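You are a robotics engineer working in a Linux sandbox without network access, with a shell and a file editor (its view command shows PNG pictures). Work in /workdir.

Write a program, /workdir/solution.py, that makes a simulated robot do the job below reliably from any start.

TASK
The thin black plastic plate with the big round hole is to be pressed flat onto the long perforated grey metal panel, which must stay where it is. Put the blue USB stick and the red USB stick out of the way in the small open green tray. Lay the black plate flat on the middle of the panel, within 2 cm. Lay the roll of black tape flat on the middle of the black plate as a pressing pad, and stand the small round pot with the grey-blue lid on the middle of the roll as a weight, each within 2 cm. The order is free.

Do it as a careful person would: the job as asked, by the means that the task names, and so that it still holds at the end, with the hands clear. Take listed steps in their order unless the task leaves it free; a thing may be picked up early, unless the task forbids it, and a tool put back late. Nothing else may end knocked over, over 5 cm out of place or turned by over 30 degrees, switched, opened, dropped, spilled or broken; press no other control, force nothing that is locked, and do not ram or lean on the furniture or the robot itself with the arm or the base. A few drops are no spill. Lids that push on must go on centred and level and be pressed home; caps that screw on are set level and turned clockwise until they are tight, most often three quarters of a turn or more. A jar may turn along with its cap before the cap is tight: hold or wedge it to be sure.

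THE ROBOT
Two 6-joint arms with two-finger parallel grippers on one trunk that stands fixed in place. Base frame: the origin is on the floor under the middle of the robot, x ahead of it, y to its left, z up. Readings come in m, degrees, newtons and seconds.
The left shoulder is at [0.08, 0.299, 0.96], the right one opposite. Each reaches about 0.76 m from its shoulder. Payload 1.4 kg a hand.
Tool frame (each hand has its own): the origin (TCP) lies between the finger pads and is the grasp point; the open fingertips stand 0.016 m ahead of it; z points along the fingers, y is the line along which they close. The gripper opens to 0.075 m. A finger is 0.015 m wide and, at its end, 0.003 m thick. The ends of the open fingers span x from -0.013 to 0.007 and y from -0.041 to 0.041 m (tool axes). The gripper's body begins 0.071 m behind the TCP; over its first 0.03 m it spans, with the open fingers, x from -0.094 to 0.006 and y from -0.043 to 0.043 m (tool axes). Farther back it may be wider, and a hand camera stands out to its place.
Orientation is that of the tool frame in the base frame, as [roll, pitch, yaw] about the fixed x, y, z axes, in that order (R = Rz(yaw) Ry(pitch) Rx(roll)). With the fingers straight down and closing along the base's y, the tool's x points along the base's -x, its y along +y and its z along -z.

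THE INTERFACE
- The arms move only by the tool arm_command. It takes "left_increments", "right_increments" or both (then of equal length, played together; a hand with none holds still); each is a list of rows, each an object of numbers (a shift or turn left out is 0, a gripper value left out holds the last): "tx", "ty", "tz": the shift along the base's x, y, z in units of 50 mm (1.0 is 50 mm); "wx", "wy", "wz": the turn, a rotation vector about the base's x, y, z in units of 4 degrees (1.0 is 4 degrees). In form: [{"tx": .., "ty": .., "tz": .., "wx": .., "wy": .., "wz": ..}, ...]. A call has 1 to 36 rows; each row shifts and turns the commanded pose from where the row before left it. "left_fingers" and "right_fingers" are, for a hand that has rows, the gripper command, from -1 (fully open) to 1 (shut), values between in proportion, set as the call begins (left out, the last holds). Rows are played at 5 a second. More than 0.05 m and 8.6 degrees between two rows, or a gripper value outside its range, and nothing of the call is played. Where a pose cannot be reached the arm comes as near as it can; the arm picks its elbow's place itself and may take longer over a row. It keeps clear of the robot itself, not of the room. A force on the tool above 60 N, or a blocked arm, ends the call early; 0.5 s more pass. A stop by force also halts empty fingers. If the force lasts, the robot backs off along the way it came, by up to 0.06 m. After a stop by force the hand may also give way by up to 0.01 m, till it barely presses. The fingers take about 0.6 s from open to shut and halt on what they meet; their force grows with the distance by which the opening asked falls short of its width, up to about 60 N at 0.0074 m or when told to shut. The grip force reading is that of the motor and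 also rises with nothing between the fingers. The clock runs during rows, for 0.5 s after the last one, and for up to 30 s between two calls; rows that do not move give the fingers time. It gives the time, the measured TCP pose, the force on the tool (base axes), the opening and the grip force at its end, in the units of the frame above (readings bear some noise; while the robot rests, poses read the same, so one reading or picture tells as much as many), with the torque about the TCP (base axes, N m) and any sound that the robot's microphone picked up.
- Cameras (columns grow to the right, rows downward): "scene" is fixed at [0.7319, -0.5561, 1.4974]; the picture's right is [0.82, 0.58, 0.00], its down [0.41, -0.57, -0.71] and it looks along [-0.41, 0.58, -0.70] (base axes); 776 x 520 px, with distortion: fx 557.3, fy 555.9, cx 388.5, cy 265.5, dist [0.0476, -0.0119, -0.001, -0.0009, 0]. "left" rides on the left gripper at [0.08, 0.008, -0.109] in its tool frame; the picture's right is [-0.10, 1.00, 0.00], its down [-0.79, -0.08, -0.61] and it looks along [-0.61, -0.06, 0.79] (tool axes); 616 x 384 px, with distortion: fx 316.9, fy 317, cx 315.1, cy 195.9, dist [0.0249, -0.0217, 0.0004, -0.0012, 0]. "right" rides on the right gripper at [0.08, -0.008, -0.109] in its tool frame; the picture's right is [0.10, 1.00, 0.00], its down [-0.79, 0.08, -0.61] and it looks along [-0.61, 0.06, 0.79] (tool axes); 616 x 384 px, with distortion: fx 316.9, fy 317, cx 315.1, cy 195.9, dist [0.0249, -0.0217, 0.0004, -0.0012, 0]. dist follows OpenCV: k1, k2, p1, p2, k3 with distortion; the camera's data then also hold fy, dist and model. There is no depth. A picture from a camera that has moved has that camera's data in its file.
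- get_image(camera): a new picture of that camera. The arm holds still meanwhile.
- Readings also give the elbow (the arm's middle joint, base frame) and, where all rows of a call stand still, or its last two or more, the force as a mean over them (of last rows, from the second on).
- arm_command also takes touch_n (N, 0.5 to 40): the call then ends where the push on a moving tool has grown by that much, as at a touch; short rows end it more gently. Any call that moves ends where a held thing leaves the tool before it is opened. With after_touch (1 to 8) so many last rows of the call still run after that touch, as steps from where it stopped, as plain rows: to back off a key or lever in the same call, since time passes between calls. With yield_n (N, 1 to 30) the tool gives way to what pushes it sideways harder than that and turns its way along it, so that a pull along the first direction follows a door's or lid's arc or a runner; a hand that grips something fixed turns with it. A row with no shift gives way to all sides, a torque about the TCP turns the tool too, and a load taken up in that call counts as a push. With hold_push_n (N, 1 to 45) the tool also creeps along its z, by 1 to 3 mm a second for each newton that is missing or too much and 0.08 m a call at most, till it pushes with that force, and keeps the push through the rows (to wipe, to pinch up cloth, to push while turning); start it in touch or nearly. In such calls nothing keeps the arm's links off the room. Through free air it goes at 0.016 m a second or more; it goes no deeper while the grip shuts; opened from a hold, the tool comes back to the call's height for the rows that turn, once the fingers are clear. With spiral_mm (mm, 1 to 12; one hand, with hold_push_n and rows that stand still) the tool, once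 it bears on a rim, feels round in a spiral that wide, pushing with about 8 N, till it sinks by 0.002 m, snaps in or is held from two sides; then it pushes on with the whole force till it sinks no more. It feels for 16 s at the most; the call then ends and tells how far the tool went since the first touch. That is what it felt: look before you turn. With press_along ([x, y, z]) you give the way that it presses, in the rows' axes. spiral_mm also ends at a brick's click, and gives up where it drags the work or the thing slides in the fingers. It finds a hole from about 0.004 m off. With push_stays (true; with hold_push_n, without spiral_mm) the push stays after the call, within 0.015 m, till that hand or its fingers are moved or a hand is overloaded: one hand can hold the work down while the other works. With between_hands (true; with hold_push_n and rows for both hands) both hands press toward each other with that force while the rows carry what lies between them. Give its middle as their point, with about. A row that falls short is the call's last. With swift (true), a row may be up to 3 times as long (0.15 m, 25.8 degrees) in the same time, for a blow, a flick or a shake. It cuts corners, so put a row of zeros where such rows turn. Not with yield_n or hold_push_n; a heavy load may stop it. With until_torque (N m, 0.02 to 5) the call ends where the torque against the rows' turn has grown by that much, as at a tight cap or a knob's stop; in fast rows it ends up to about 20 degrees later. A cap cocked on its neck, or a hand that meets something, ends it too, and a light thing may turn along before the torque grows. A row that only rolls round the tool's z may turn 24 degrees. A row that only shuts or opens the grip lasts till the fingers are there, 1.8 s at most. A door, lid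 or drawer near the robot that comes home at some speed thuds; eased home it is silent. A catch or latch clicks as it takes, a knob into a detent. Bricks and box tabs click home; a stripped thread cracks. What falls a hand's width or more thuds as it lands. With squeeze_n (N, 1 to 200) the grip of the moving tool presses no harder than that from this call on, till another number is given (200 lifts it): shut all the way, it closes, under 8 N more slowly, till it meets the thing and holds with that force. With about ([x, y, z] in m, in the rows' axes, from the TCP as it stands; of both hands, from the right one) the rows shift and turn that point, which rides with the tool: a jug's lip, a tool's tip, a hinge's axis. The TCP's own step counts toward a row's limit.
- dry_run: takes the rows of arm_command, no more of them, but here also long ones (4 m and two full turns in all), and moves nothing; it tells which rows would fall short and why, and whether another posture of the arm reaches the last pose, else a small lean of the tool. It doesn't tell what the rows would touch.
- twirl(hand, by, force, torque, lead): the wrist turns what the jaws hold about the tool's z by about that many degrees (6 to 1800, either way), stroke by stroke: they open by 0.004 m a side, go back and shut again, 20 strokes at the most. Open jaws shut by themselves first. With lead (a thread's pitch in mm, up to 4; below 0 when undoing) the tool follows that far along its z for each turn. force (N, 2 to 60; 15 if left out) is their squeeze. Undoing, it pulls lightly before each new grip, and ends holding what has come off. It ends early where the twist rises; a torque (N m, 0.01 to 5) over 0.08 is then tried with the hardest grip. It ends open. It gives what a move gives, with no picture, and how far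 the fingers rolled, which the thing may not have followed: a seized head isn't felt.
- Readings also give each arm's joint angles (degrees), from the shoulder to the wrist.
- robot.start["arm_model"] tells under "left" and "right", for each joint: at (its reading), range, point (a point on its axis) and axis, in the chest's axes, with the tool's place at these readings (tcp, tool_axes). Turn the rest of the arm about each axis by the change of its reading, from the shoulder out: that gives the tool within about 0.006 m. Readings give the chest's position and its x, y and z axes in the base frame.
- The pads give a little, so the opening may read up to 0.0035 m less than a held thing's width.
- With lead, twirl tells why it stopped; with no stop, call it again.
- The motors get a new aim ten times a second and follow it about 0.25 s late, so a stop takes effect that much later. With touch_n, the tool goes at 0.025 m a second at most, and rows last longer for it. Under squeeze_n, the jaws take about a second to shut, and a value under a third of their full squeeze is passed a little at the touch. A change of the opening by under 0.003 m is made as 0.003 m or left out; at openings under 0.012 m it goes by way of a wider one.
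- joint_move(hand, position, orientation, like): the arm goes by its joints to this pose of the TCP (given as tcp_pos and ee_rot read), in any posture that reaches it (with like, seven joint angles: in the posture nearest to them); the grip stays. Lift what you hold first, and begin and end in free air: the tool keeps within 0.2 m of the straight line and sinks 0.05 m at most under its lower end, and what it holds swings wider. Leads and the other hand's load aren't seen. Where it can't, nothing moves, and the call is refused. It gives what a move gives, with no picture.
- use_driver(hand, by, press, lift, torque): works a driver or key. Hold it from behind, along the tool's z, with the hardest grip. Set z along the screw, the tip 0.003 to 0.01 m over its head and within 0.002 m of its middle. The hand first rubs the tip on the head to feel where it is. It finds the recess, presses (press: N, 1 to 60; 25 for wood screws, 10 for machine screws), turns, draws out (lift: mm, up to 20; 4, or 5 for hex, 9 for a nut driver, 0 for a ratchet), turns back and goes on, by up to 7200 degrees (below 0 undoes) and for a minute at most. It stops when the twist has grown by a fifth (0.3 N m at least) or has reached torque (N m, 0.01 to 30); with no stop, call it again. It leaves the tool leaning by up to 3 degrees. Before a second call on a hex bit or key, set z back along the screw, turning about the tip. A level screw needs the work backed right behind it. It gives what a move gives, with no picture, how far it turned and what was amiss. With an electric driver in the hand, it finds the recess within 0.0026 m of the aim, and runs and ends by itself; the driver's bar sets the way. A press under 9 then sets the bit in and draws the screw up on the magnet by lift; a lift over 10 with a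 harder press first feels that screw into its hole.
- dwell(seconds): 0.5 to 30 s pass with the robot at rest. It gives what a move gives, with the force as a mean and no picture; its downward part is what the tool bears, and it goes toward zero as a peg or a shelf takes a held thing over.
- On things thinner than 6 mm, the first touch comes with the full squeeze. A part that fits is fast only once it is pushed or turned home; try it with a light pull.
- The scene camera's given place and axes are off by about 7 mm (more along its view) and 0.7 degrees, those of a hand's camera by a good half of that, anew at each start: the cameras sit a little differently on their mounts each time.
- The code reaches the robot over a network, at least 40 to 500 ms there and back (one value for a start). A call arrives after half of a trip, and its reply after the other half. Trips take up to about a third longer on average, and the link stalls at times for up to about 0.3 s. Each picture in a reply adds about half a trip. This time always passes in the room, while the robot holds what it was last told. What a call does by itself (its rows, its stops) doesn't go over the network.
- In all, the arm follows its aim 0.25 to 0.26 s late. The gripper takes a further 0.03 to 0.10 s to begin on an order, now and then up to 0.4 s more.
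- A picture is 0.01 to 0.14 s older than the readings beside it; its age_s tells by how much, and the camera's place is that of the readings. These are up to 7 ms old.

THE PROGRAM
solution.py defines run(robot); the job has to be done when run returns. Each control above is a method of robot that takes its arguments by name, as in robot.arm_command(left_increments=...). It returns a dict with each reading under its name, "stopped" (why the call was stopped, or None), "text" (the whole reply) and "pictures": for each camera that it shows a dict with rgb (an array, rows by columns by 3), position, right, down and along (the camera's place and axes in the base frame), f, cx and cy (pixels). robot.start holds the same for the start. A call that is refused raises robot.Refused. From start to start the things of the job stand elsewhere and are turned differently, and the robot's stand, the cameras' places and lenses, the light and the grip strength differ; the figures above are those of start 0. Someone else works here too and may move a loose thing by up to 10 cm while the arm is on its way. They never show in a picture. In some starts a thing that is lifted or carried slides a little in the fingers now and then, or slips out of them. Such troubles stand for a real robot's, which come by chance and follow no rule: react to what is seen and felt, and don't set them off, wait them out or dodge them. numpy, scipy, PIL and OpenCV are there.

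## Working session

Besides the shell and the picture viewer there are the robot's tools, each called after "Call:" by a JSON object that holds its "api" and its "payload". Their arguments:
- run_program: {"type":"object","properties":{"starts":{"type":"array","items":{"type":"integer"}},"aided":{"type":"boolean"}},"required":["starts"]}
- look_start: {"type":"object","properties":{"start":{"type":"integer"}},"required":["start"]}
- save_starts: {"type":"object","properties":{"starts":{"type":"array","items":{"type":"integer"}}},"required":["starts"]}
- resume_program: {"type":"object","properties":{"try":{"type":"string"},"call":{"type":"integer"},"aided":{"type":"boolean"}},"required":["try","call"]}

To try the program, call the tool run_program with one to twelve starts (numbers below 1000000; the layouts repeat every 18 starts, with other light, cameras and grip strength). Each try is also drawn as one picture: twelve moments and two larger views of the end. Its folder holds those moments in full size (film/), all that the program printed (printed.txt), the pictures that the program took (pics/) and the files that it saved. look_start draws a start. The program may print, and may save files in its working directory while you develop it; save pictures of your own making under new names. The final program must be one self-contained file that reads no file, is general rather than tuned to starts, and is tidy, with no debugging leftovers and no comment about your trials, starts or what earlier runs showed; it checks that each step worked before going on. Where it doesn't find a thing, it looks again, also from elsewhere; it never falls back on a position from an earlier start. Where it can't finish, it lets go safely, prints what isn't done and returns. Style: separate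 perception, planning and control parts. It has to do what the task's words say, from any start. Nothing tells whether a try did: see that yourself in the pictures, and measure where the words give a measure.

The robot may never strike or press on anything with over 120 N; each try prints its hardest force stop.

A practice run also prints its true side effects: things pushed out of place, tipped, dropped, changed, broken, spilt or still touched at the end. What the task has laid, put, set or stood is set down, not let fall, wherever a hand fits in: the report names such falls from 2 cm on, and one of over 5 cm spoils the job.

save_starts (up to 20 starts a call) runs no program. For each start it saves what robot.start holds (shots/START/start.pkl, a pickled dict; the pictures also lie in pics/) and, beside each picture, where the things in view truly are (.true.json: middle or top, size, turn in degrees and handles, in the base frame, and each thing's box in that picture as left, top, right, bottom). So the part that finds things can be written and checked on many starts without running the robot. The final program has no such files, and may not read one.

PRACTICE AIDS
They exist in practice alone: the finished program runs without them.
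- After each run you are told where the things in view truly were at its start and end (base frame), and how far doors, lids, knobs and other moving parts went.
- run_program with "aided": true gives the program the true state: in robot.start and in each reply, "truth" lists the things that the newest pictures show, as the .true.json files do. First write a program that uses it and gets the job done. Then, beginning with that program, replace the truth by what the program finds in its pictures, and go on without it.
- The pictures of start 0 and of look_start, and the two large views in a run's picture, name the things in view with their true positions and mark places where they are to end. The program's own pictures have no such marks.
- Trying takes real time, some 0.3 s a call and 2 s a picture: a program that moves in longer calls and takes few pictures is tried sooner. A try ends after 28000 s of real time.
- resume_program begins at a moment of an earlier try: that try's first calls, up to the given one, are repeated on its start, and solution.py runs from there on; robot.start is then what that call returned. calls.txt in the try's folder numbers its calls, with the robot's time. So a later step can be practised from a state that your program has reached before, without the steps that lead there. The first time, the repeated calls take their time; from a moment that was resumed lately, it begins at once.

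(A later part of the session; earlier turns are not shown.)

View /tmp/a.png

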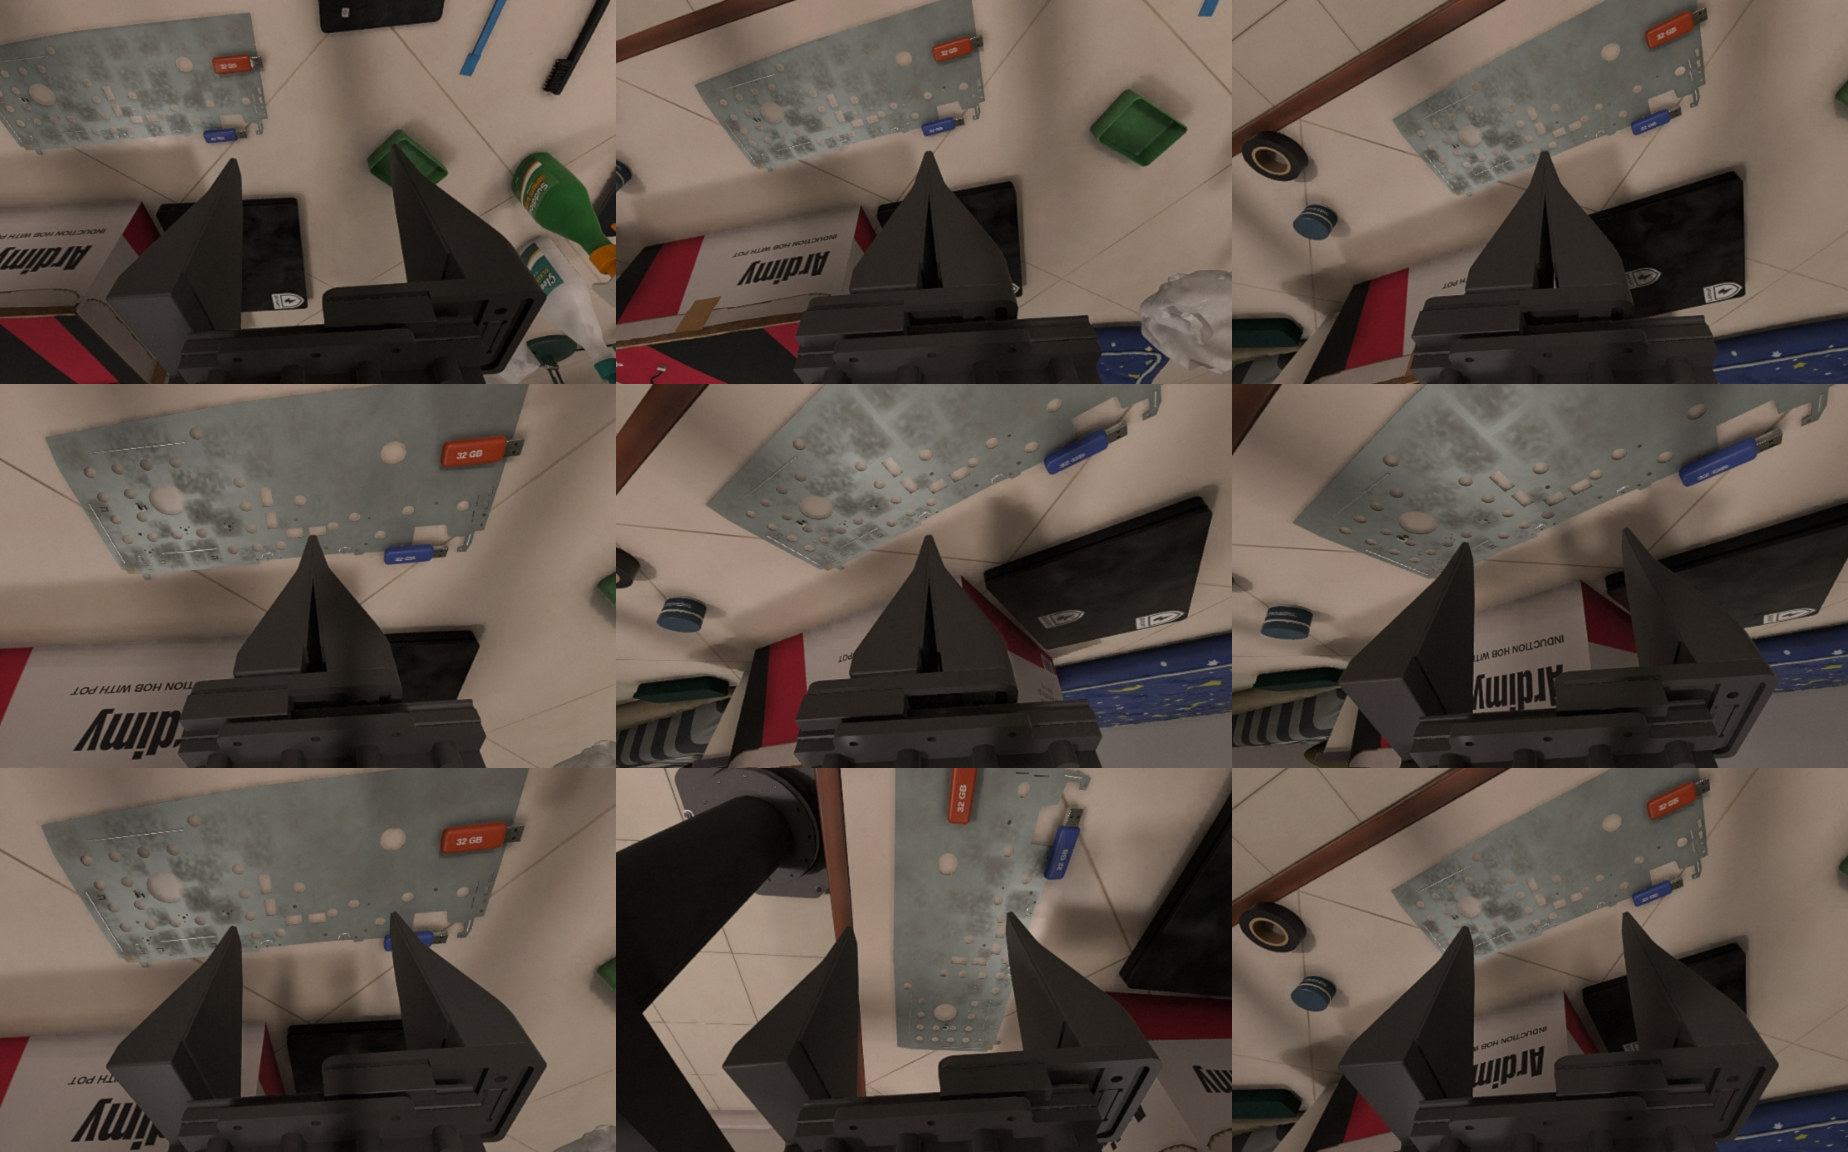

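```bash
cd /workdir/dev; cat > lib.py <<'EOF'
import numpy as np, cv2, pickle, json
from scipy.spatial.transform import Rotation as Rot
class Cam:
    def __init__(s,p):
        s.rgb=p['rgb']; s.C=np.array(p['position'],float)
        R=np.stack([p['right'],p['down'],p['along']],1); u,_,v=np.linalg.svd(R); s.R=u@v
        s.K=np.array([[p['f'],0,p['cx']],[0,p['fy'],p['cy']],[0,0,1.]]); s.d=np.array(p['dist'],float)
    def proj(s,P):
        q=(np.asarray(P,float)-s.C)@s.R; z=np.maximum(q[...,2],1e-3); x=q[...,0]/z; y=q[...,1]/z
        r2=np.minimum(x*x+y*y,2.0); k1,k2,p1,p2,k3=s.d; g=1+k1*r2+k2*r2*r2
        return np.stack([s.K[0,0]*(x*g+2*p1*x*y+p2*(r2+2*x*x))+s.K[0,2],s.K[1,1]*(y*g+p1*(r2+2*y*y)+2*p2*x*y)+s.K[1,2]],-1)
    def rays(s,uv):
        n=cv2.undistortPoints(np.asarray(uv,float).reshape(-1,1,2),s.K,s.d).reshape(-1,2)
        return np.c_[n,np.ones(len(n))]@s.R.T
    def plane(s,uv,z):
        r=s.rays(uv); return s.C+r*((z-s.C[2])/r[:,2])[:,None]
    def rect(s,c,yaw,z,hw,hh,res):
        a=np.radians(yaw); u=np.array([np.cos(a),np.sin(a),0]); v=np.array([-np.sin(a),np.cos(a),0])
        X,Y=np.meshgrid(np.arange(-hw,hw,res),np.arange(-hh,hh,res))
        P=np.array([c[0],c[1],z])+X[...,None]*u+Y[...,None]*v
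        m=s.proj(P).astype(np.float32)
        return cv2.remap(s.rgb,m[...,0],m[...,1],cv2.INTER_CUBIC)
def save(n,im): cv2.imwrite(n,im[...,::-1] if im.ndim==3 else im)
def start(s): return pickle.load(open(f'/workdir/shots/{s}/start.pkl','rb'))
def truth(s):
    T={}
    for c in ['scene','left','right']:
        for x in json.load(open(f'/workdir/shots/{s}/pics/000_{c}.true.json'))['things']:
            if 'centre' in x: T.setdefault((x['name'],tuple(x['centre'])),x)
    o={}
    for (n,c),x in T.items():
        if n=='usb stick': n='blue' if x['tilt']>5 else 'red'
        o[{'black fan cover':'plate','keyboard backing plate':'panel','insulating tape':'tape','thermal paste pot':'pot','green sorting tray':'tray'}.get(n,n)]=x
    return o
def grid(ims,n):
    ims=list(ims)
    while len(ims)%n: ims.append(np.zeros_like(ims[0]))
    return np.vstack([np.hstack(ims[i:i+n]) for i in range(0,len(ims),n)])
EOF
python3 - <<'EOF'
from lib import *
st,L=pickle.load(open('../runs/003_start0/log.pkl','rb'))
ims=[]
for e in L:
    if e[0]=='img':
        c=Cam(e[2]['pictures'][e[1]]); im=c.rect((0.45,0.083),90,0.723,0.2,0.1,0.0008)
        cv2.rectangle(im,(int(0.025/0.0008),int(0.0265/0.0008)),(int(0.375/0.0008),int(0.1735/0.0008)),(255,255,0),1); ims.append(im)
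save('/tmp/a.png',grid([ims[i] for i in (0,1,2,3,4,6,7,8,11,12,13,14,16,17,20)],3))
EOF
```

```text
(no output)
```

View /tmp/a.png

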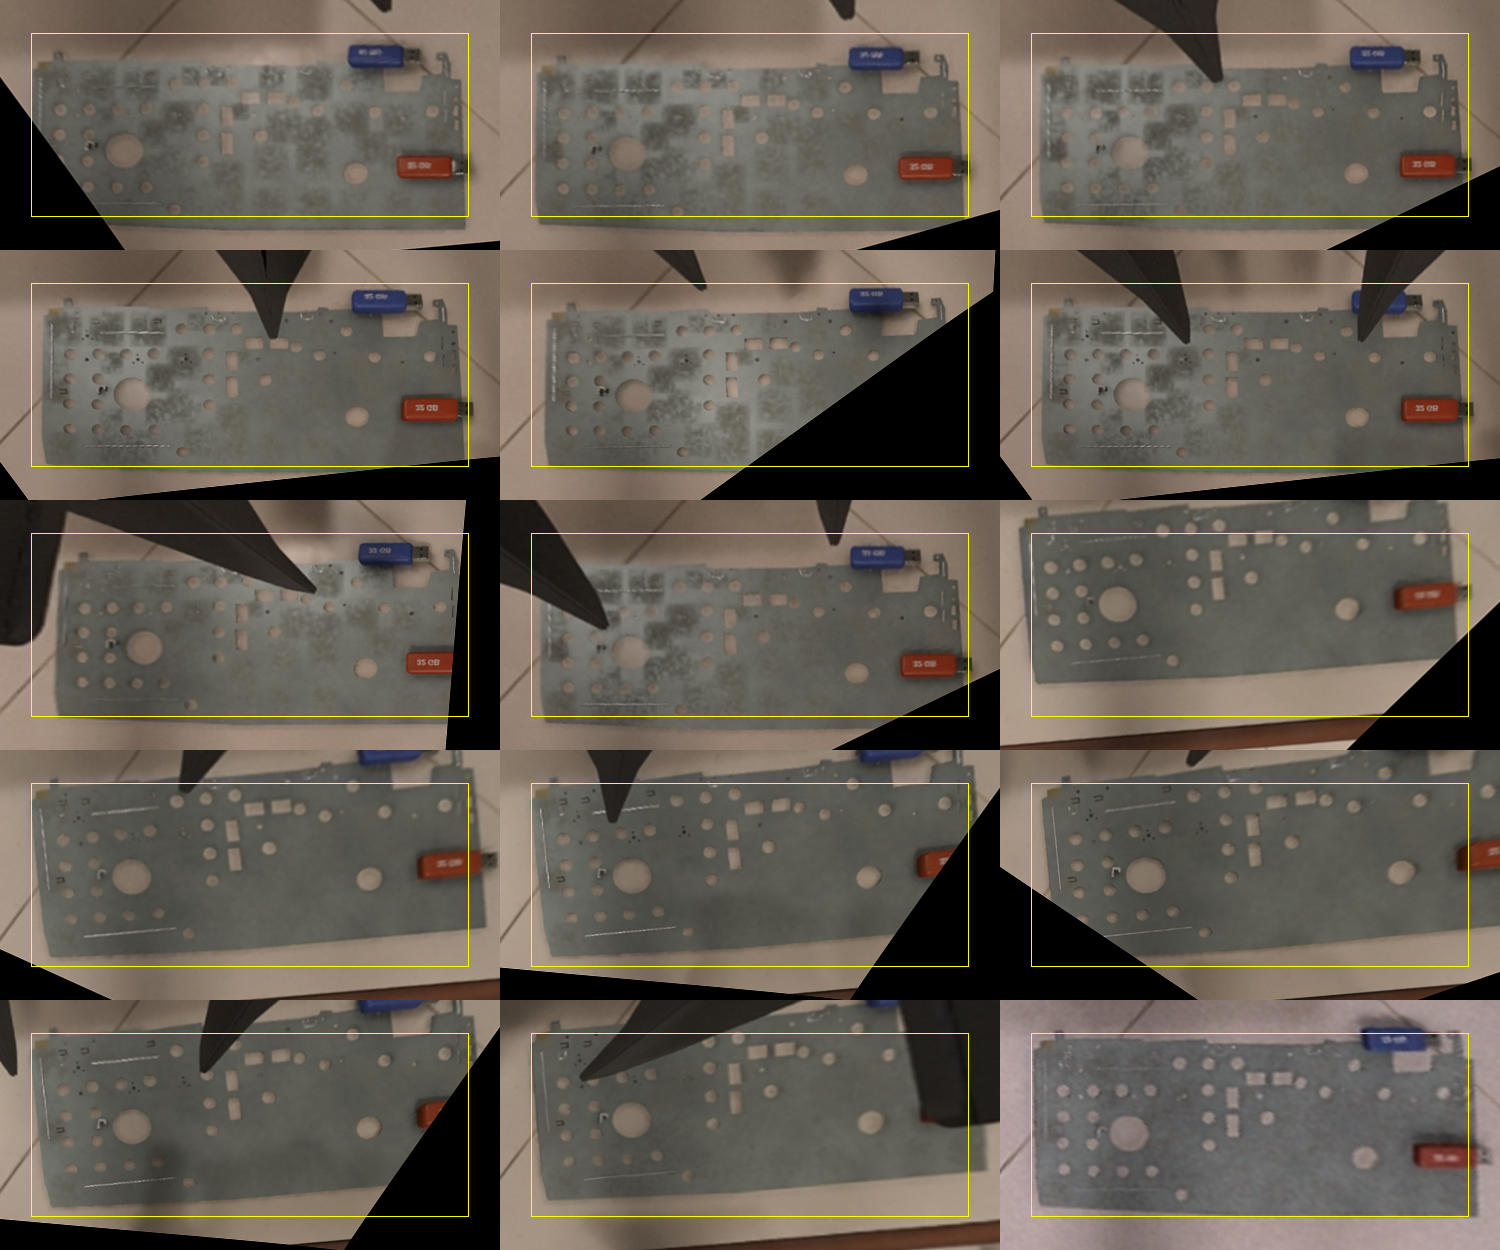

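```bash
cd /workdir/dev; cat > mosaic.py <<'EOF'
from lib import *
res=0.0004
def feat(im):
    f=np.log(im.astype(np.float32)+8)
    g=f.mean(2)+1.5*(f[...,0]-f[...,2])
    return g
ims=[]
for s in [0,1,2,6,7,9,11,13,14,15,16,17,8,10]:
    st=start(s); T=truth(s); p=T['panel']
    ims.append(Cam(st['pictures']['scene']).rect(p['centre'],p['yaw'],p['foot_top_z'][1],0.2,0.1,res))
def hp(im):
    g=feat(im); return np.clip(cv2.GaussianBlur(g,(0,0),2)-cv2.GaussianBlur(g,(0,0),15),-.15,.15)
ref=hp(ims[9]); Ws=[]; out=[]
m=np.zeros(ref.shape,np.uint8); m[60:-40,50:-50]=1
for im in ims:
    h=hp(im); r=cv2.matchTemplate(h,ref[70:-70,70:-170],cv2.TM_CCOEFF_NORMED); y,x=np.unravel_index(r.argmax(),r.shape)
    W=np.array([[1,0,x-70],[0,1,y-70],[0,0,1]],np.float32)
    cc,W=cv2.findTransformECC(ref,h,W,cv2.MOTION_HOMOGRAPHY,(3,100,1e-6),m,1); Ws.append(W/W[2,2]); print(round(cc,2),end=' ')
# mean geometry
pts=np.float32([[62,66],[938,66],[938,434],[62,434]])
mp=np.mean([cv2.perspectiveTransform(pts[None],W)[0] for W in Ws],0)
M=cv2.getPerspectiveTransform(mp,pts)
out=[cv2.warpPerspective(im,W@M,im.shape[1::-1],flags=cv2.INTER_CUBIC|cv2.WARP_INVERSE_MAP) for im,W in zip(ims,Ws)]
mean=np.mean([o/o[200:300,500:700].mean((0,1))*110 for o in out],0).clip(0,255).astype(np.uint8)
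ref=hp(mean)
st,L=pickle.load(open('../runs/003_start0/log.pkl','rb'))
cams=[Cam(e[2]['pictures'][e[1]]) for e in L if e[0]=='img']
acc=[]
for i in (2,3,6,7,8,12,13,16,17):
    im=cams[i].rect((0.45,0.083),90,0.723,0.26,0.16,res); h=hp(im)
    best=None
    for ang in range(-6,7,2):
      for sc in (0.95,1,1.05):
        A=cv2.getRotationMatrix2D((650,400),ang,sc); hh=cv2.warpAffine(h,A,h.shape[::-1],flags=cv2.WARP_INVERSE_MAP|1)
        r=cv2.matchTemplate(hh,ref[70:-70,70:-170],cv2.TM_CCOEFF_NORMED); y,x=np.unravel_index(r.argmax(),r.shape)
        if best is None or r.max()>best[0]: best=(r.max(),np.vstack([A,[0,0,1]])@np.array([[1,0,x-70],[0,1,y-70],[0,0,1]]))
    valid=cv2.erode((im.sum(2)>190).astype(np.uint8),np.ones((25,25)))
    cc,W=cv2.findTransformECC(ref,h,best[1].astype(np.float32),cv2.MOTION_HOMOGRAPHY,(3,200,1e-6),valid,1); print(i,round(cc,2),end='; ')
    o=cv2.warpPerspective(im,W,(1000,500),flags=cv2.INTER_CUBIC|cv2.WARP_INVERSE_MAP).astype(float)
    o[o.sum(2)<130]=np.nan
    acc.append(o/np.nanmean(o[250:350,500:700],(0,1))*110)
hm=np.nan_to_num(np.nanmedian(acc,0)).clip(0,255).astype(np.uint8)
np.save('panel_mean.npy',np.stack([mean,hm]))
v=np.vstack([mean,hm]); v=cv2.resize(v,None,fx=1.5,fy=1.5,interpolation=cv2.INTER_CUBIC); v=np.clip((v-60.)*2,0,255).astype(np.uint8)
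save('/tmp/a.png',v)
EOF
python3 mosaic.py 2>&1 | grep -v Warn
```

```text
  hm=np.nan_to_num(np.nanmedian(acc,0)).clip(0,255).astype(np.uint8)
0.84 0.94 0.84 0.89 0.91 0.95 0.91 0.91 0.91 1.0 0.84 0.88 0.79 0.8 2 0.7; 3 0.64; 6 0.64; 7 0.76; 8 0.7; 12 0.82; 13 0.8; 16 0.8; 17 0.83; 
```

View /tmp/a.png

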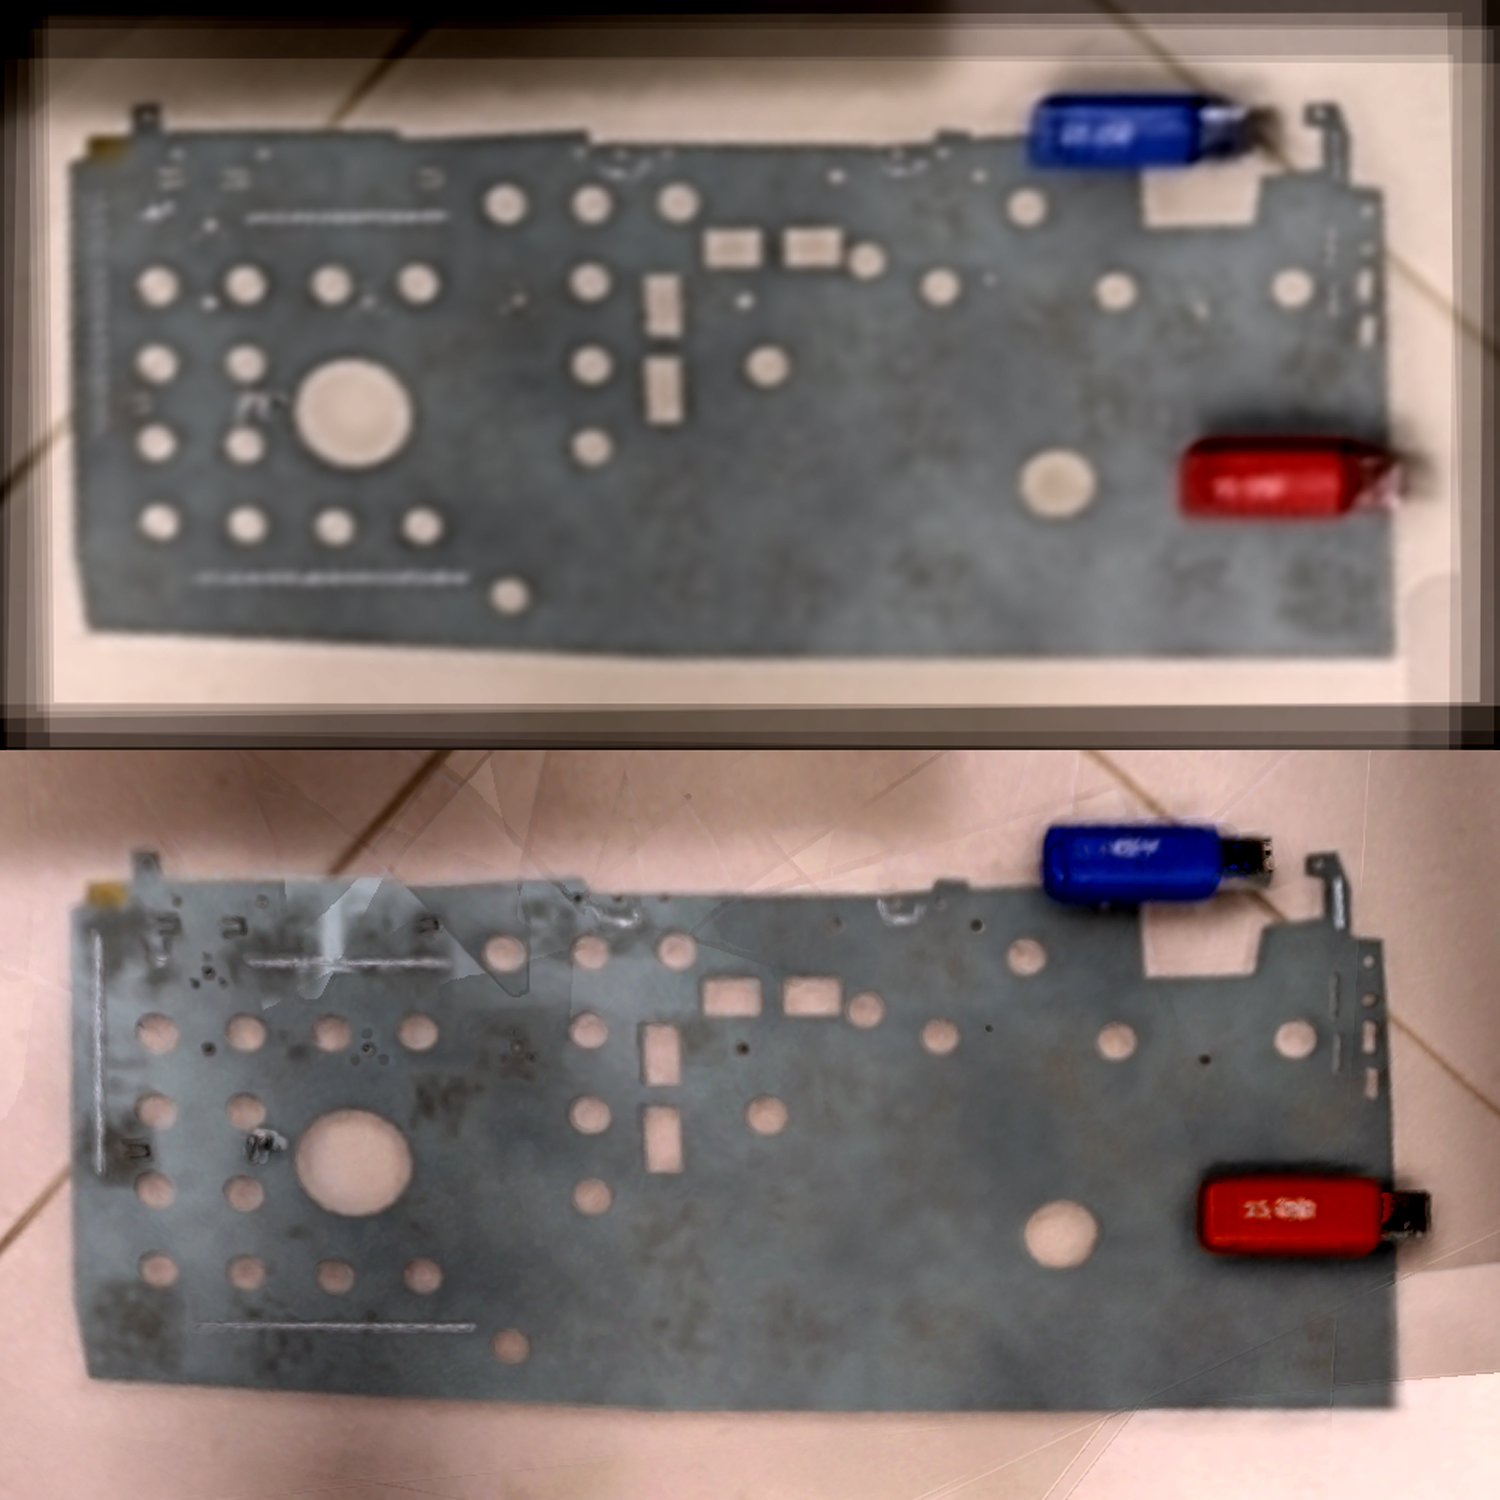

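```bash
cd /workdir/dev; cat > panelfit.py <<'EOF'
from lib import *
from scipy.optimize import least_squares
k=0.26667*0.994
def mm(x,y): return (round((x-733)*k,1),round((y-380)*k,1))
OUT=[mm(*p) for p in [(72,160),(90,157),(92,137),(134,135),(134,103),(160,103),(160,131),(398,131),(400,138),(586,130),(590,144),(936,143),(938,132),(968,132),(970,138),(1142,140),(1145,226),(1256,226),(1264,177),(1324,172),(1322,125),(1306,125),(1306,104),(1338,104),(1350,130),(1350,187),(1382,189),(1390,400),(1394,657),(650,657),(90,630),(77,555)]]
HOLES=[mm(x,y)+(r,) for x,y,r in [(157,286,5),(245,285,5),(331,285,5),(418,284,5),(157,364,5),(245,363,5),(156,442,5),(245,444,5),(159,522,5),(246,524,5),(335,527,5),(422,526,5),(510,595,5),(505,204,5),(591,204,5),(678,203,5),(590,283,5),(591,365,5),(592,447,5),(767,366,5),(866,261,4.8),(940,287,5),(1026,208,5),(1116,291,5),(1293,289,5),(353,413,14.8),(1057,484,9.4)]]
SLOTS=[mm(x,y)+s for x,y,s in [(733,248,(15.2,9.8)),(812,247,(15.2,9.8)),(663,305,(9.6,16.4)),(664,390,(9.6,17.5))]]
FEAT=np.array([h[:2] for h in HOLES+SLOTS]+[mm(1394,657),mm(90,630),mm(72,160),mm(1145,226),mm(1382,189)])
def mask(res,hw=200,hh=100,yaw=0):
    S=4; m=np.zeros((int(2*hh/res)*S,int(2*hw/res)*S),np.uint8); a=np.radians(yaw); R=np.array([[np.cos(a),-np.sin(a)],[np.sin(a),np.cos(a)]])
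    px=lambda p:np.round((((np.array(p,float)@R.T+[hw,hh])/res+0.5)*S-0.5)*16).astype(np.int32)
    cv2.fillPoly(m,[px(OUT)],255,shift=4)
    t=np.linspace(0,2*np.pi,40)
    for x,y,r in HOLES: cv2.fillPoly(m,[px(np.c_[x+r*np.cos(t),y+r*np.sin(t)])],0,shift=4)
    for x,y,w,h in SLOTS: cv2.fillPoly(m,[px([(x-w/2,y-h/2),(x+w/2,y-h/2),(x+w/2,y+h/2),(x-w/2,y+h/2)])],0,shift=4)
    return cv2.resize(m,None,fx=1/S,fy=1/S,interpolation=cv2.INTER_AREA).astype(np.float32)/255
def field(im,sig,eps):
    im=cv2.GaussianBlur(im,(0,0),sig); im=im.reshape(im.shape[:2]+(-1,))
    gy,gx=np.gradient(im,axis=(0,1))
    a,b,n=(gx*gx-gy*gy).sum(2),(2*gx*gy).sum(2),(gx*gx+gy*gy).sum(2)
    return np.dstack([a,b])/(n+eps**2)[...,None]
def chan(im):
    f=np.log(im.astype(np.float32)+10); return np.dstack([f.mean(2),1.5*(f[...,0]-(f[...,1]+f[...,2])/2)])
T1=field(mask(1.0),1.0,0.1).astype(np.float32)
def coarse(cam,c,yaws,z,rng,scales=(1,)):
    best=(-1,)
    T=field(mask(2.0,186,84),1.0,0.1).astype(np.float32)
    for yaw in yaws:
      for sc in scales:
        F=field(chan(cam.rect(c,yaw,z,(0.186+rng)*sc,(0.084+rng)*sc,0.002*sc)),1.0,0.015).astype(np.float32)
        r=cv2.matchTemplate(F,T,cv2.TM_CCORR)/(T*T).sum(); y,x=np.unravel_index(r.argmax(),r.shape)
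        if r.max()>best[0]:
            a=np.radians(yaw); d=(np.array([x,y])*0.002-rng)*sc
            best=(r.max(),np.array(c[:2])+[d[0]*np.cos(a)-d[1]*np.sin(a),d[0]*np.sin(a)+d[1]*np.cos(a)],yaw,sc)
    return best
def world(f,c,yaw,z,sc=1):
    a=np.radians(yaw); R=np.array([[np.cos(a),-np.sin(a)],[np.sin(a),np.cos(a)]]); p=np.asarray(f)*sc/1000@R.T+c[:2]
    return np.c_[p,np.full(len(p),z)]
def match(cam,c,yaw,z,rng,half,sc=1):
    F=field(chan(cam.rect(c,yaw,z,0.23*sc,0.13*sc,0.001*sc)),1.0,0.01).astype(np.float32); I,U=[],[]
    for i,f in enumerate(FEAT):
        h=max(half,int(HOLES[i][2])+4) if i<len(HOLES) else max(half,12)
        x,y=int(round(f[0]))+200,int(round(f[1]))+100; t=T1[max(y-h,0):y+h+1,max(x-h,0):x+h+1]; y0,x0=max(y-h,0)+30,max(x-h,0)+30
        r=cv2.matchTemplate(F[y0-rng:y0+t.shape[0]+rng,x0-rng:x0+t.shape[1]+rng],t,cv2.TM_CCORR)/(t*t).sum()
        v,u=np.unravel_index(r.argmax(),r.shape)
        if r[v,u]<0.4 or min(u,v)==0 or max(u,v)==2*rng: continue
        du=.5*(r[v,u-1]-r[v,u+1])/(r[v,u-1]+r[v,u+1]-2*r[v,u]); dv=.5*(r[v-1,u]-r[v+1,u])/(r[v-1,u]+r[v+1,u]-2*r[v,u])
        I.append(i); U.append(f+[u-rng+du,v-rng+dv])
    return np.array(I,int),(cam.proj(world(U,c,yaw,z,sc)) if I else np.zeros((0,2)))
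import copy
def moved(cam,x):
    c=copy.copy(cam); c.C=cam.C+x[:3]; c.R=Rot.from_rotvec(x[3:]).as_matrix()@cam.R; return c
def locate(cam,c,yaw,z):
    s,c1,y1,sc=coarse(cam,c,np.arange(yaw-8,yaw+9,2),z,0.06,(0.94,1,1.06))
    I,U=match(cam,c1,y1,z,9,24,sc); cur=cam
    for rng,half in ((7,14),(4,9),(3,9),(0,0)):
        if len(I)<6: return None
        P=world(FEAT[I],c,yaw,z)
        f=lambda x:np.r_[(moved(cam,x).proj(P)-U).ravel(),x[:3]/0.03,x[3:]/0.1]
        x=least_squares(f,np.zeros(6),x_scale=0.01).x
        x=least_squares(f,x,loss='cauchy',f_scale=0.7,x_scale=0.01).x; cur=moved(cam,x)
        if rng: I,U=match(cur,c,yaw,z,rng,half)
    e=np.linalg.norm(cur.proj(P)-U,axis=1); ok=e<1.5
    return cur,x,I[ok],U[ok],s,np.median(e)
if __name__=='__main__':
    st,L=pickle.load(open('../runs/003_start0/log.pkl','rb'))
    np.set_printoptions(precision=1,suppress=True,linewidth=150)
    for e in L:
        if e[0]=='img':
            cam=Cam(e[2]['pictures'][e[1]]); r=locate(cam,(0.45,0.083),90,0.723)
            if r is None: print(e[1],None); continue
            print(e[1],len(r[2]),round(r[4],2),round(r[5],2),r[1][:3]*1000,np.degrees(r[1][3:]))
EOF
time python3 panelfit.py
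```

```text
left 33 0.72 0.25 [-1.3 -1.8  9. ] [ 1.  -1.4  0.2]
left 35 0.71 0.25 [-4.4 -2.8  9.1] [ 0.8 -1.9  0.5]
left 35 0.65 0.25 [-7.  -3.3  7.4] [ 0.5 -2.4  0.6]
left 35 0.73 0.34 [-5.9 -6.   7.8] [ 0.9 -1.9  0.3]
left 32 0.64 0.37 [-7.  -0.9  8.1] [ 0.4 -1.7  0.8]
left 32 0.6 0.36 [-8.7 -1.4  7.3] [ 0.2 -1.9  0.7]
left 34 0.71 0.39 [-5.7 -6.1  7.7] [ 0.9 -1.9  0.3]
left 34 0.78 0.26 [-4.9 -0.1 10. ] [-0.4 -2.2  0.3]
left 32 0.65 0.26 [-6.8 -3.1  7.9] [ 0.4 -2.3  0.6]
left 35 0.68 0.3 [-3.  -1.2 10.3] [ 1.2 -1.7  0.2]
right 29 0.59 0.15 [  2.2 -10.7   4.2] [1.6 1.8 4.9]
right 35 0.93 0.12 [  4.5 -11.4   3.7] [0.7 1.8 4.9]
right 36 0.81 0.21 [  8.7 -13.2   2.5] [-0.6  1.7  5. ]
right 34 0.77 0.28 [  4.9 -12.8   4.6] [-0.5  2.3  5.2]
right 33 0.66 0.22 [  9.3 -16.    1.1] [-2.3  1.6  5.1]
right 30 0.49 0.42 [  7.3 -15.2   0.9] [-2.9  1.1  5.3]
right 31 0.71 0.22 [  4.2 -13.    3.8] [-0.5  2.   5.2]
right 32 0.64 0.2 [15.  -5.4 -0.6] [-0.4  2.4  5.1]
right 33 0.8 0.2 [  8.6 -13.2   2.9] [-0.6  1.8  4.9]
right 32 0.7 0.16 [ 1.2 -7.6  3.2] [2.1 1.4 5.1]
scene 36 0.98 0.11 [-9.1  2.6 -4.3] [-0.1 -0.2 -0.1]
real	0m7.507s
user	0m7.161s
sys	0m0.563s
```

```bash
cd /workdir; cat > dev/kin.py <<'EOF'
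import numpy as np
from scipy.spatial.transform import Rotation as Rot
J=[0,1,3,4,5,6]
def rotm(v):
    a=np.linalg.norm(v)
    if a<1e-12: return np.eye(3)
    x,y,z=v/a; K=np.array([[0,-z,y],[z,0,-x],[-y,x,0]])
    return np.eye(3)+np.sin(a)*K+(1-np.cos(a))*K@K
def ori(yaw,tilt=0,roll=0):
    return (Rot.from_euler('z',yaw,degrees=True)*Rot.from_euler('y',-tilt,degrees=True)*Rot.from_euler('x',roll,degrees=True)).as_matrix()@np.diag([-1.,1,-1])
class Kin:
    def __init__(s,start,h):
        m=start['arm_model'][h]; c=np.array(start['chest position'])
        s.q0=np.radians(m['at'])[J]; s.lim=np.radians(m['range'])[J]; s.pt=np.array(m['point'])[J]+c
        s.ax=np.array(m['axis'])[J]; s.ax/=np.linalg.norm(s.ax,axis=1)[:,None]; s.p0=np.array(m['tcp'])+c
        u,_,v=np.linalg.svd(np.array(m['tool_axes']).T); s.R0=u@v
    def fk(s,q):
        R=np.eye(3); t=np.zeros(3); P=[];A=[]
        for i in range(6):
            P.append(R@s.pt[i]+t); A.append(R@s.ax[i]); Q=rotm(s.ax[i]*(q[i]-s.q0[i]))
            t=t+R@(s.pt[i]-Q@s.pt[i]); R=R@Q
        return R@s.p0+t,R@s.R0,np.array(P),np.array(A)
    def ik(s,p,R,q=None):
        q=(s.q0 if q is None else q).copy()
        for _ in range(60):
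            p1,R1,P,A=s.fk(q); e=np.r_[p-p1,0.2*Rot.from_matrix(R@R1.T).as_rotvec()]
            if np.linalg.norm(e)<2e-4: return q
            Jm=np.vstack([np.cross(A,p1-P).T,0.2*A.T]); d=np.linalg.solve(Jm.T@Jm+1e-4*np.eye(6),Jm.T@e)
            q=np.clip(q+d*min(1,0.4/np.abs(d).max()),s.lim[:,0],s.lim[:,1]); q[2]=max(q[2],np.radians(18))
        return None
EOF
cat > solution.py <<'EOF'
import numpy as np, pickle, sys
sys.path.insert(0,'/workdir/dev')
from kin import *
LOG=[]
def pose(r,h): return np.array(r[h+'_tcp_pos']),Rot.from_euler('xyz',r[h+'_ee_rot'],degrees=True).as_matrix()
def run(robot):
    last=[robot.start]
    def go(h,p,R,f=None,**kw):
        p0,R0=pose(last[0],h); d=np.array(p)-p0; w=Rot.from_matrix(R@R0.T).as_rotvec(degrees=True)
        n=int(max(1,np.ceil(np.linalg.norm(d)/0.025),np.ceil(np.linalg.norm(w)/6)))
        row=dict(zip(('tx','ty','tz','wx','wy','wz'),map(float,np.r_[d/n/0.05,w/n/4])))
        a={h+'_increments':[row]*n+[{}]}
        if f is not None: a[h+'_fingers']=f
        r=robot.arm_command(**a,**kw); last[0]=r
        LOG.append(('move',h,np.array(p),R,r))
        return r
    def look(c):
        r=robot.get_image(camera=c); LOG.append(('img',c,r)); return r
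    T=[t for t in robot.start['truth'] if t['name'].startswith('keyb')][0]; c=np.array(T['centre'])
    rng=np.random.default_rng(1)
    go('right',(0.3,-0.33,1.0),ori(0))
    for h,s in (('left',1),('right',-1)):
        K=Kin(robot.start,h); n=0
        while n<16:
            yaw=-s*rng.uniform(-40,90); R=ori(yaw,rng.uniform(-5,28),rng.uniform(-15,15)); z=c[2]+rng.uniform(0.07,0.25)
            ray=R@np.array([-0.35,0,0.93]); tgt=c+[rng.uniform(-.03,.03),rng.uniform(-.07,.07),0]
            cam=tgt+ray*(z+0.09-c[2])/ray[2]; p=cam-R@[0.08,0,-0.109]
            q=K.ik(p,R)
            if q is None or p[0]>c[0]+0.0 or p[2]<c[2]+0.07 or np.any(q<K.lim[:,0]+0.08) or np.any(q>K.lim[:,1]-0.08) or q[2]<0.6: continue
            if K.fk(q)[2][4][0]>c[0]+0.04: continue
            go(h,p,R,1); look(h); n+=1
        go(h,(0.3,s*0.33,1.0),ori(0))
    pickle.dump((robot.start,LOG),open('log.pkl','wb'))
EOF
```

```text
(no output)
```

Call:
{"api": "run_program", "payload": {"starts": [0,6,12,13], "aided": true}}

```text
start 0: the program ran to its end; ended at 126 s after 67 calls; force stops 0; side effects: none; picture: runs/004_start0/film.png
truly, at the start (base frame, m): usb stick middle [0.517, 0.194, 0.728], turned 90.0 degrees; green sorting tray top [0.589, 0.445, 0.723], turned -133.0 degrees; usb stick middle [0.426, 0.234, 0.728], turned 90.0 degrees; black fan cover middle [0.362, 0.401, 0.723], turned 90.0 degrees; keyboard backing plate middle [0.45, 0.083, 0.722], turned 90.0 degrees; insulating tape middle [0.359, -0.243, 0.731], turned -26.0 degrees; thermal paste pot middle [0.458, -0.286, 0.734], turned 90.0 degrees; broken white clip middle [0.444, -0.041, 0.725], turned 100.0 degrees; paste spreader middle [0.415, 0.524, 0.724], turned 165.0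 degrees; paste pot lid middle [0.458, -0.286, 0.748], turned 90.0 degrees; green sorting tray middle [0.589, 0.445, 0.736], turned -133.0 degrees; black brush middle [0.416, 0.634, 0.728], turned 172.0 degrees
truly, at the end (base frame, m): usb stick middle [0.517, 0.194, 0.728], turned 90.0 degrees; green sorting tray top [0.589, 0.445, 0.723], turned -133.0 degrees; usb stick middle [0.426, 0.234, 0.728], turned 90.0 degrees; black fan cover middle [0.362, 0.401, 0.723], turned 90.0 degrees; keyboard backing plate middle [0.45, 0.083, 0.722], turned 90.0 degrees; insulating tape middle [0.359, -0.243, 0.731], turned -26.0 degrees; thermal paste pot middle [0.458, -0.286, 0.734], turned 90.0 degrees; paste pot lid middle [0.458, -0.286, 0.748], turned 90.0 degrees; paste spreader middle [0.415, 0.524, 0.724], turned 165.0 degrees; white connector middle [0.675, -0.261, 0.919], turned 131.0 degrees; green sorting tray middle [0.589, 0.445, 0.736], turned -133.0 degrees; broken white clip middle [0.444, -0.041, 0.725], turned 100.0 degrees; power jack lead middle [0.712, -0.344, 0.917]; black brush middle [0.416, 0.634, 0.728], turned 172.0 degrees; alcohol spray trigger middle [0.594, 0.644, 0.902], turned to -0.0 degrees (shut 0.0, open 20.0)
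truly, parts that move: top middle drawer unit drawer slides from 0 (shut) to 455 (open) mm: 0 at the start, 0 to 0 on the way, 0 at the end; laptop lid turns from 0 (shut) to 125 (open) degrees: -0 at the start, -0 to -0 on the way, -0 at the end; alcohol spray trigger turns from 0 (shut) to 20 (open) degrees: -0 at the start, -0 to -0 on the way, -0 at the end

start 6: the program ran to its end; ended at 114 s after 67 calls; force stops 0; side effects: none; picture: runs/004_start6/film.png
truly, at the start (base frame, m): usb stick middle [0.579, 0.185, 0.727], turned 94.0 degrees; green sorting tray top [0.63, 0.411, 0.722], turned -4.0 degrees; usb stick middle [0.485, 0.219, 0.727], turned 94.0 degrees; black fan cover middle [0.41, 0.309, 0.723], turned 94.0 degrees; keyboard backing plate middle [0.518, 0.07, 0.722], turned 94.0 degrees; insulating tape middle [0.584, -0.207, 0.73], turned -59.0 degrees; thermal paste pot middle [0.549, -0.298, 0.734], turned 94.0 degrees; paste pot lid middle [0.549, -0.298, 0.747], turned 94.0 degrees; paste spreader middle [0.457, 0.508, 0.724], turned 169.0 degrees
truly, at the end (base frame, m): usb stick middle [0.579, 0.185, 0.727], turned 94.0 degrees; green sorting tray top [0.63, 0.411, 0.722], turned -4.0 degrees; usb stick middle [0.485, 0.219, 0.727], turned 94.0 degrees; black fan cover middle [0.41, 0.309, 0.723], turned 94.0 degrees; keyboard backing plate middle [0.518, 0.07, 0.722], turned 94.0 degrees; insulating tape middle [0.584, -0.207, 0.73], turned -59.0 degrees; thermal paste pot middle [0.549, -0.298, 0.734], turned 94.0 degrees; paste pot lid middle [0.549, -0.298, 0.747], turned 94.0 degrees; paste spreader middle [0.457, 0.508, 0.724], turned 169.0 degrees; black brush middle [0.451, 0.617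, 0.728], turned 176.0 degrees; green sorting tray middle [0.63, 0.411, 0.736], turned -4.0 degrees; broken white clip middle [0.521, -0.054, 0.724], turned 104.0 degrees
truly, parts that move: top middle drawer unit drawer slides from 0 (shut) to 455 (open) mm: 0 at the start, 0 to 0 on the way, 0 at the end; laptop lid turns from 0 (shut) to 125 (open) degrees: -0 at the start, -0 to -0 on the way, -0 at the end

start 12: the program ran to its end; ended at 111 s after 67 calls; force stops 0; side effects: none; picture: runs/004_start12/film.png
truly, at the start (base frame, m): usb stick middle [0.531, 0.122, 0.728], turned 84.0 degrees; green sorting tray top [0.664, 0.326, 0.723], turned -157.0 degrees; usb stick middle [0.445, 0.171, 0.728], turned 84.0 degrees; black fan cover middle [0.53, 0.276, 0.724], turned 84.0 degrees; keyboard backing plate middle [0.452, 0.019, 0.723], turned 84.0 degrees; insulating tape middle [0.373, -0.211, 0.731], turned -78.0 degrees; thermal paste pot middle [0.419, -0.349, 0.735], turned 84.0 degrees; broken white clip middle [0.433, -0.103, 0.725], turned 94.0 degrees; paste spreader middle [0.467, 0.461, 0.725], turned 159.0 degrees; paste pot lid middle [0.419, -0.349, 0.748], turned 84.0 degrees; green sorting tray middle [0.664, 0.326, 0.737], turned -157.0 degrees; black brush middle [0.48, 0.57, 0.729], turned 166.0 degrees; alcohol spray trigger middle [0.658, 0.561, 0.902], turned to -0.0 degrees (shut 0.0, open 20.0)
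truly, at the end (base frame, m): usb stick middle [0.531, 0.122, 0.728], turned 84.0 degrees; green sorting tray top [0.664, 0.326, 0.723], turned -157.0 degrees; usb stick middle [0.445, 0.171, 0.728], turned 84.0 degrees; black fan cover middle [0.53, 0.276, 0.724], turned 84.0 degrees; keyboard backing plate middle [0.452, 0.019, 0.723], turned 84.0 degrees; insulating tape middle [0.373, -0.211, 0.731], turned -78.0 degrees; thermal paste pot middle [0.419, -0.349, 0.735], turned 84.0 degrees; paste pot lid middle [0.419, -0.349, 0.748], turned 84.0 degrees; white connector middle [0.622, -0.346, 0.92], turned 137.0 degrees; paste spreader middle [0.467, 0.461, 0.725], turned 159.0 degrees; power jack lead middle [0.652, -0.431, 0.918]; broken white clip middle [0.433, -0.103, 0.725], turned 94.0 degrees; black brush middle [0.48, 0.57, 0.729], turned 166.0 degrees; power jack middle [0.654, -0.52, 0.902], turned 100.0 degrees; alcohol spray trigger middle [0.658, 0.561, 0.902], turned to -0.0 degrees (shut 0.0, open 20.0); purple lid middle [0.66, -0.566, 0.891], turned 80.0 degrees
truly, parts that move: alcohol spray trigger turns from 0 (shut) to 20 (open) degrees: -0 at the start, -0 to -0 on the way, -0 at the end; top middle drawer unit drawer slides from 0 (shut) to 455 (open) mm: 0 at the start, 0 to 0 on the way, 0 at the end; laptop lid turns from 0 (shut) to 125 (open) degrees: -0 at the start, -0 to -0 on the way, -0 at the end

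start 13: the program ran to its end; ended at 124 s after 67 calls; force stops 0; side effects: none; picture: runs/004_start13/film.png
truly, at the start (base frame, m): usb stick middle [0.55, 0.107, 0.718], turned 87.0 degrees; green sorting tray top [0.604, 0.389, 0.713], turned -142.0 degrees; usb stick middle [0.461, 0.152, 0.718], turned 87.0 degrees; black fan cover middle [0.454, 0.274, 0.713], turned 87.0 degrees; keyboard backing plate middle [0.477, 0.0, 0.712], turned 87.0 degrees; insulating tape middle [0.427, -0.24, 0.721], turned 97.0 degrees; thermal paste pot middle [0.463, -0.369, 0.724], turned 87.0 degrees; broken white clip middle [0.464, -0.123, 0.715], turned 97.0 degrees; paste spreader middle [0.467, 0.442, 0.714], turned 162.0 degrees; green sorting tray middle [0.604, 0.389, 0.726], turned -142.0 degrees; paste pot lid middle [0.463, -0.369, 0.738], turned 87.0 degrees
truly, at the end (base frame, m): usb stick middle [0.55, 0.107, 0.718], turned 87.0 degrees; green sorting tray top [0.604, 0.389, 0.713], turned -142.0 degrees; usb stick middle [0.461, 0.152, 0.718], turned 87.0 degrees; black fan cover middle [0.454, 0.274, 0.713], turned 87.0 degrees; keyboard backing plate middle [0.477, 0.0, 0.712], turned 87.0 degrees; insulating tape middle [0.427, -0.24, 0.721], turned 97.0 degrees; thermal paste pot middle [0.463, -0.369, 0.724], turned 87.0 degrees; paste pot lid middle [0.463, -0.369, 0.738], turned 87.0 degrees; paste spreader middle [0.467, 0.442, 0.714], turned 162.0 degrees; white connector middle [0.667, -0.371, 0.91], turned -175.0 degrees; broken white clip middle [0.464, -0.123, 0.715], turned 97.0 degrees; black brush middle [0.474, 0.552, 0.718], turned 169.0 degrees; green sorting tray middle [0.604, 0.389, 0.726],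 turned -142.0 degrees; alcohol spray trigger middle [0.652, 0.552, 0.892], turned to -0.0 degrees (shut 0.0, open 20.0); power jack lead middle [0.71, -0.439, 0.909]
truly, parts that move: top middle drawer unit drawer slides from 0 (shut) to 455 (open) mm: 0 at the start, 0 to 0 on the way, 0 at the end; laptop lid turns from 0 (shut) to 125 (open) degrees: -0 at the start, -0 to -0 on the way, -0 at the end; alcohol spray trigger turns from 0 (shut) to 20 (open) degrees: -0 at the start, -0 to -0 on the way, -0 at the end
```

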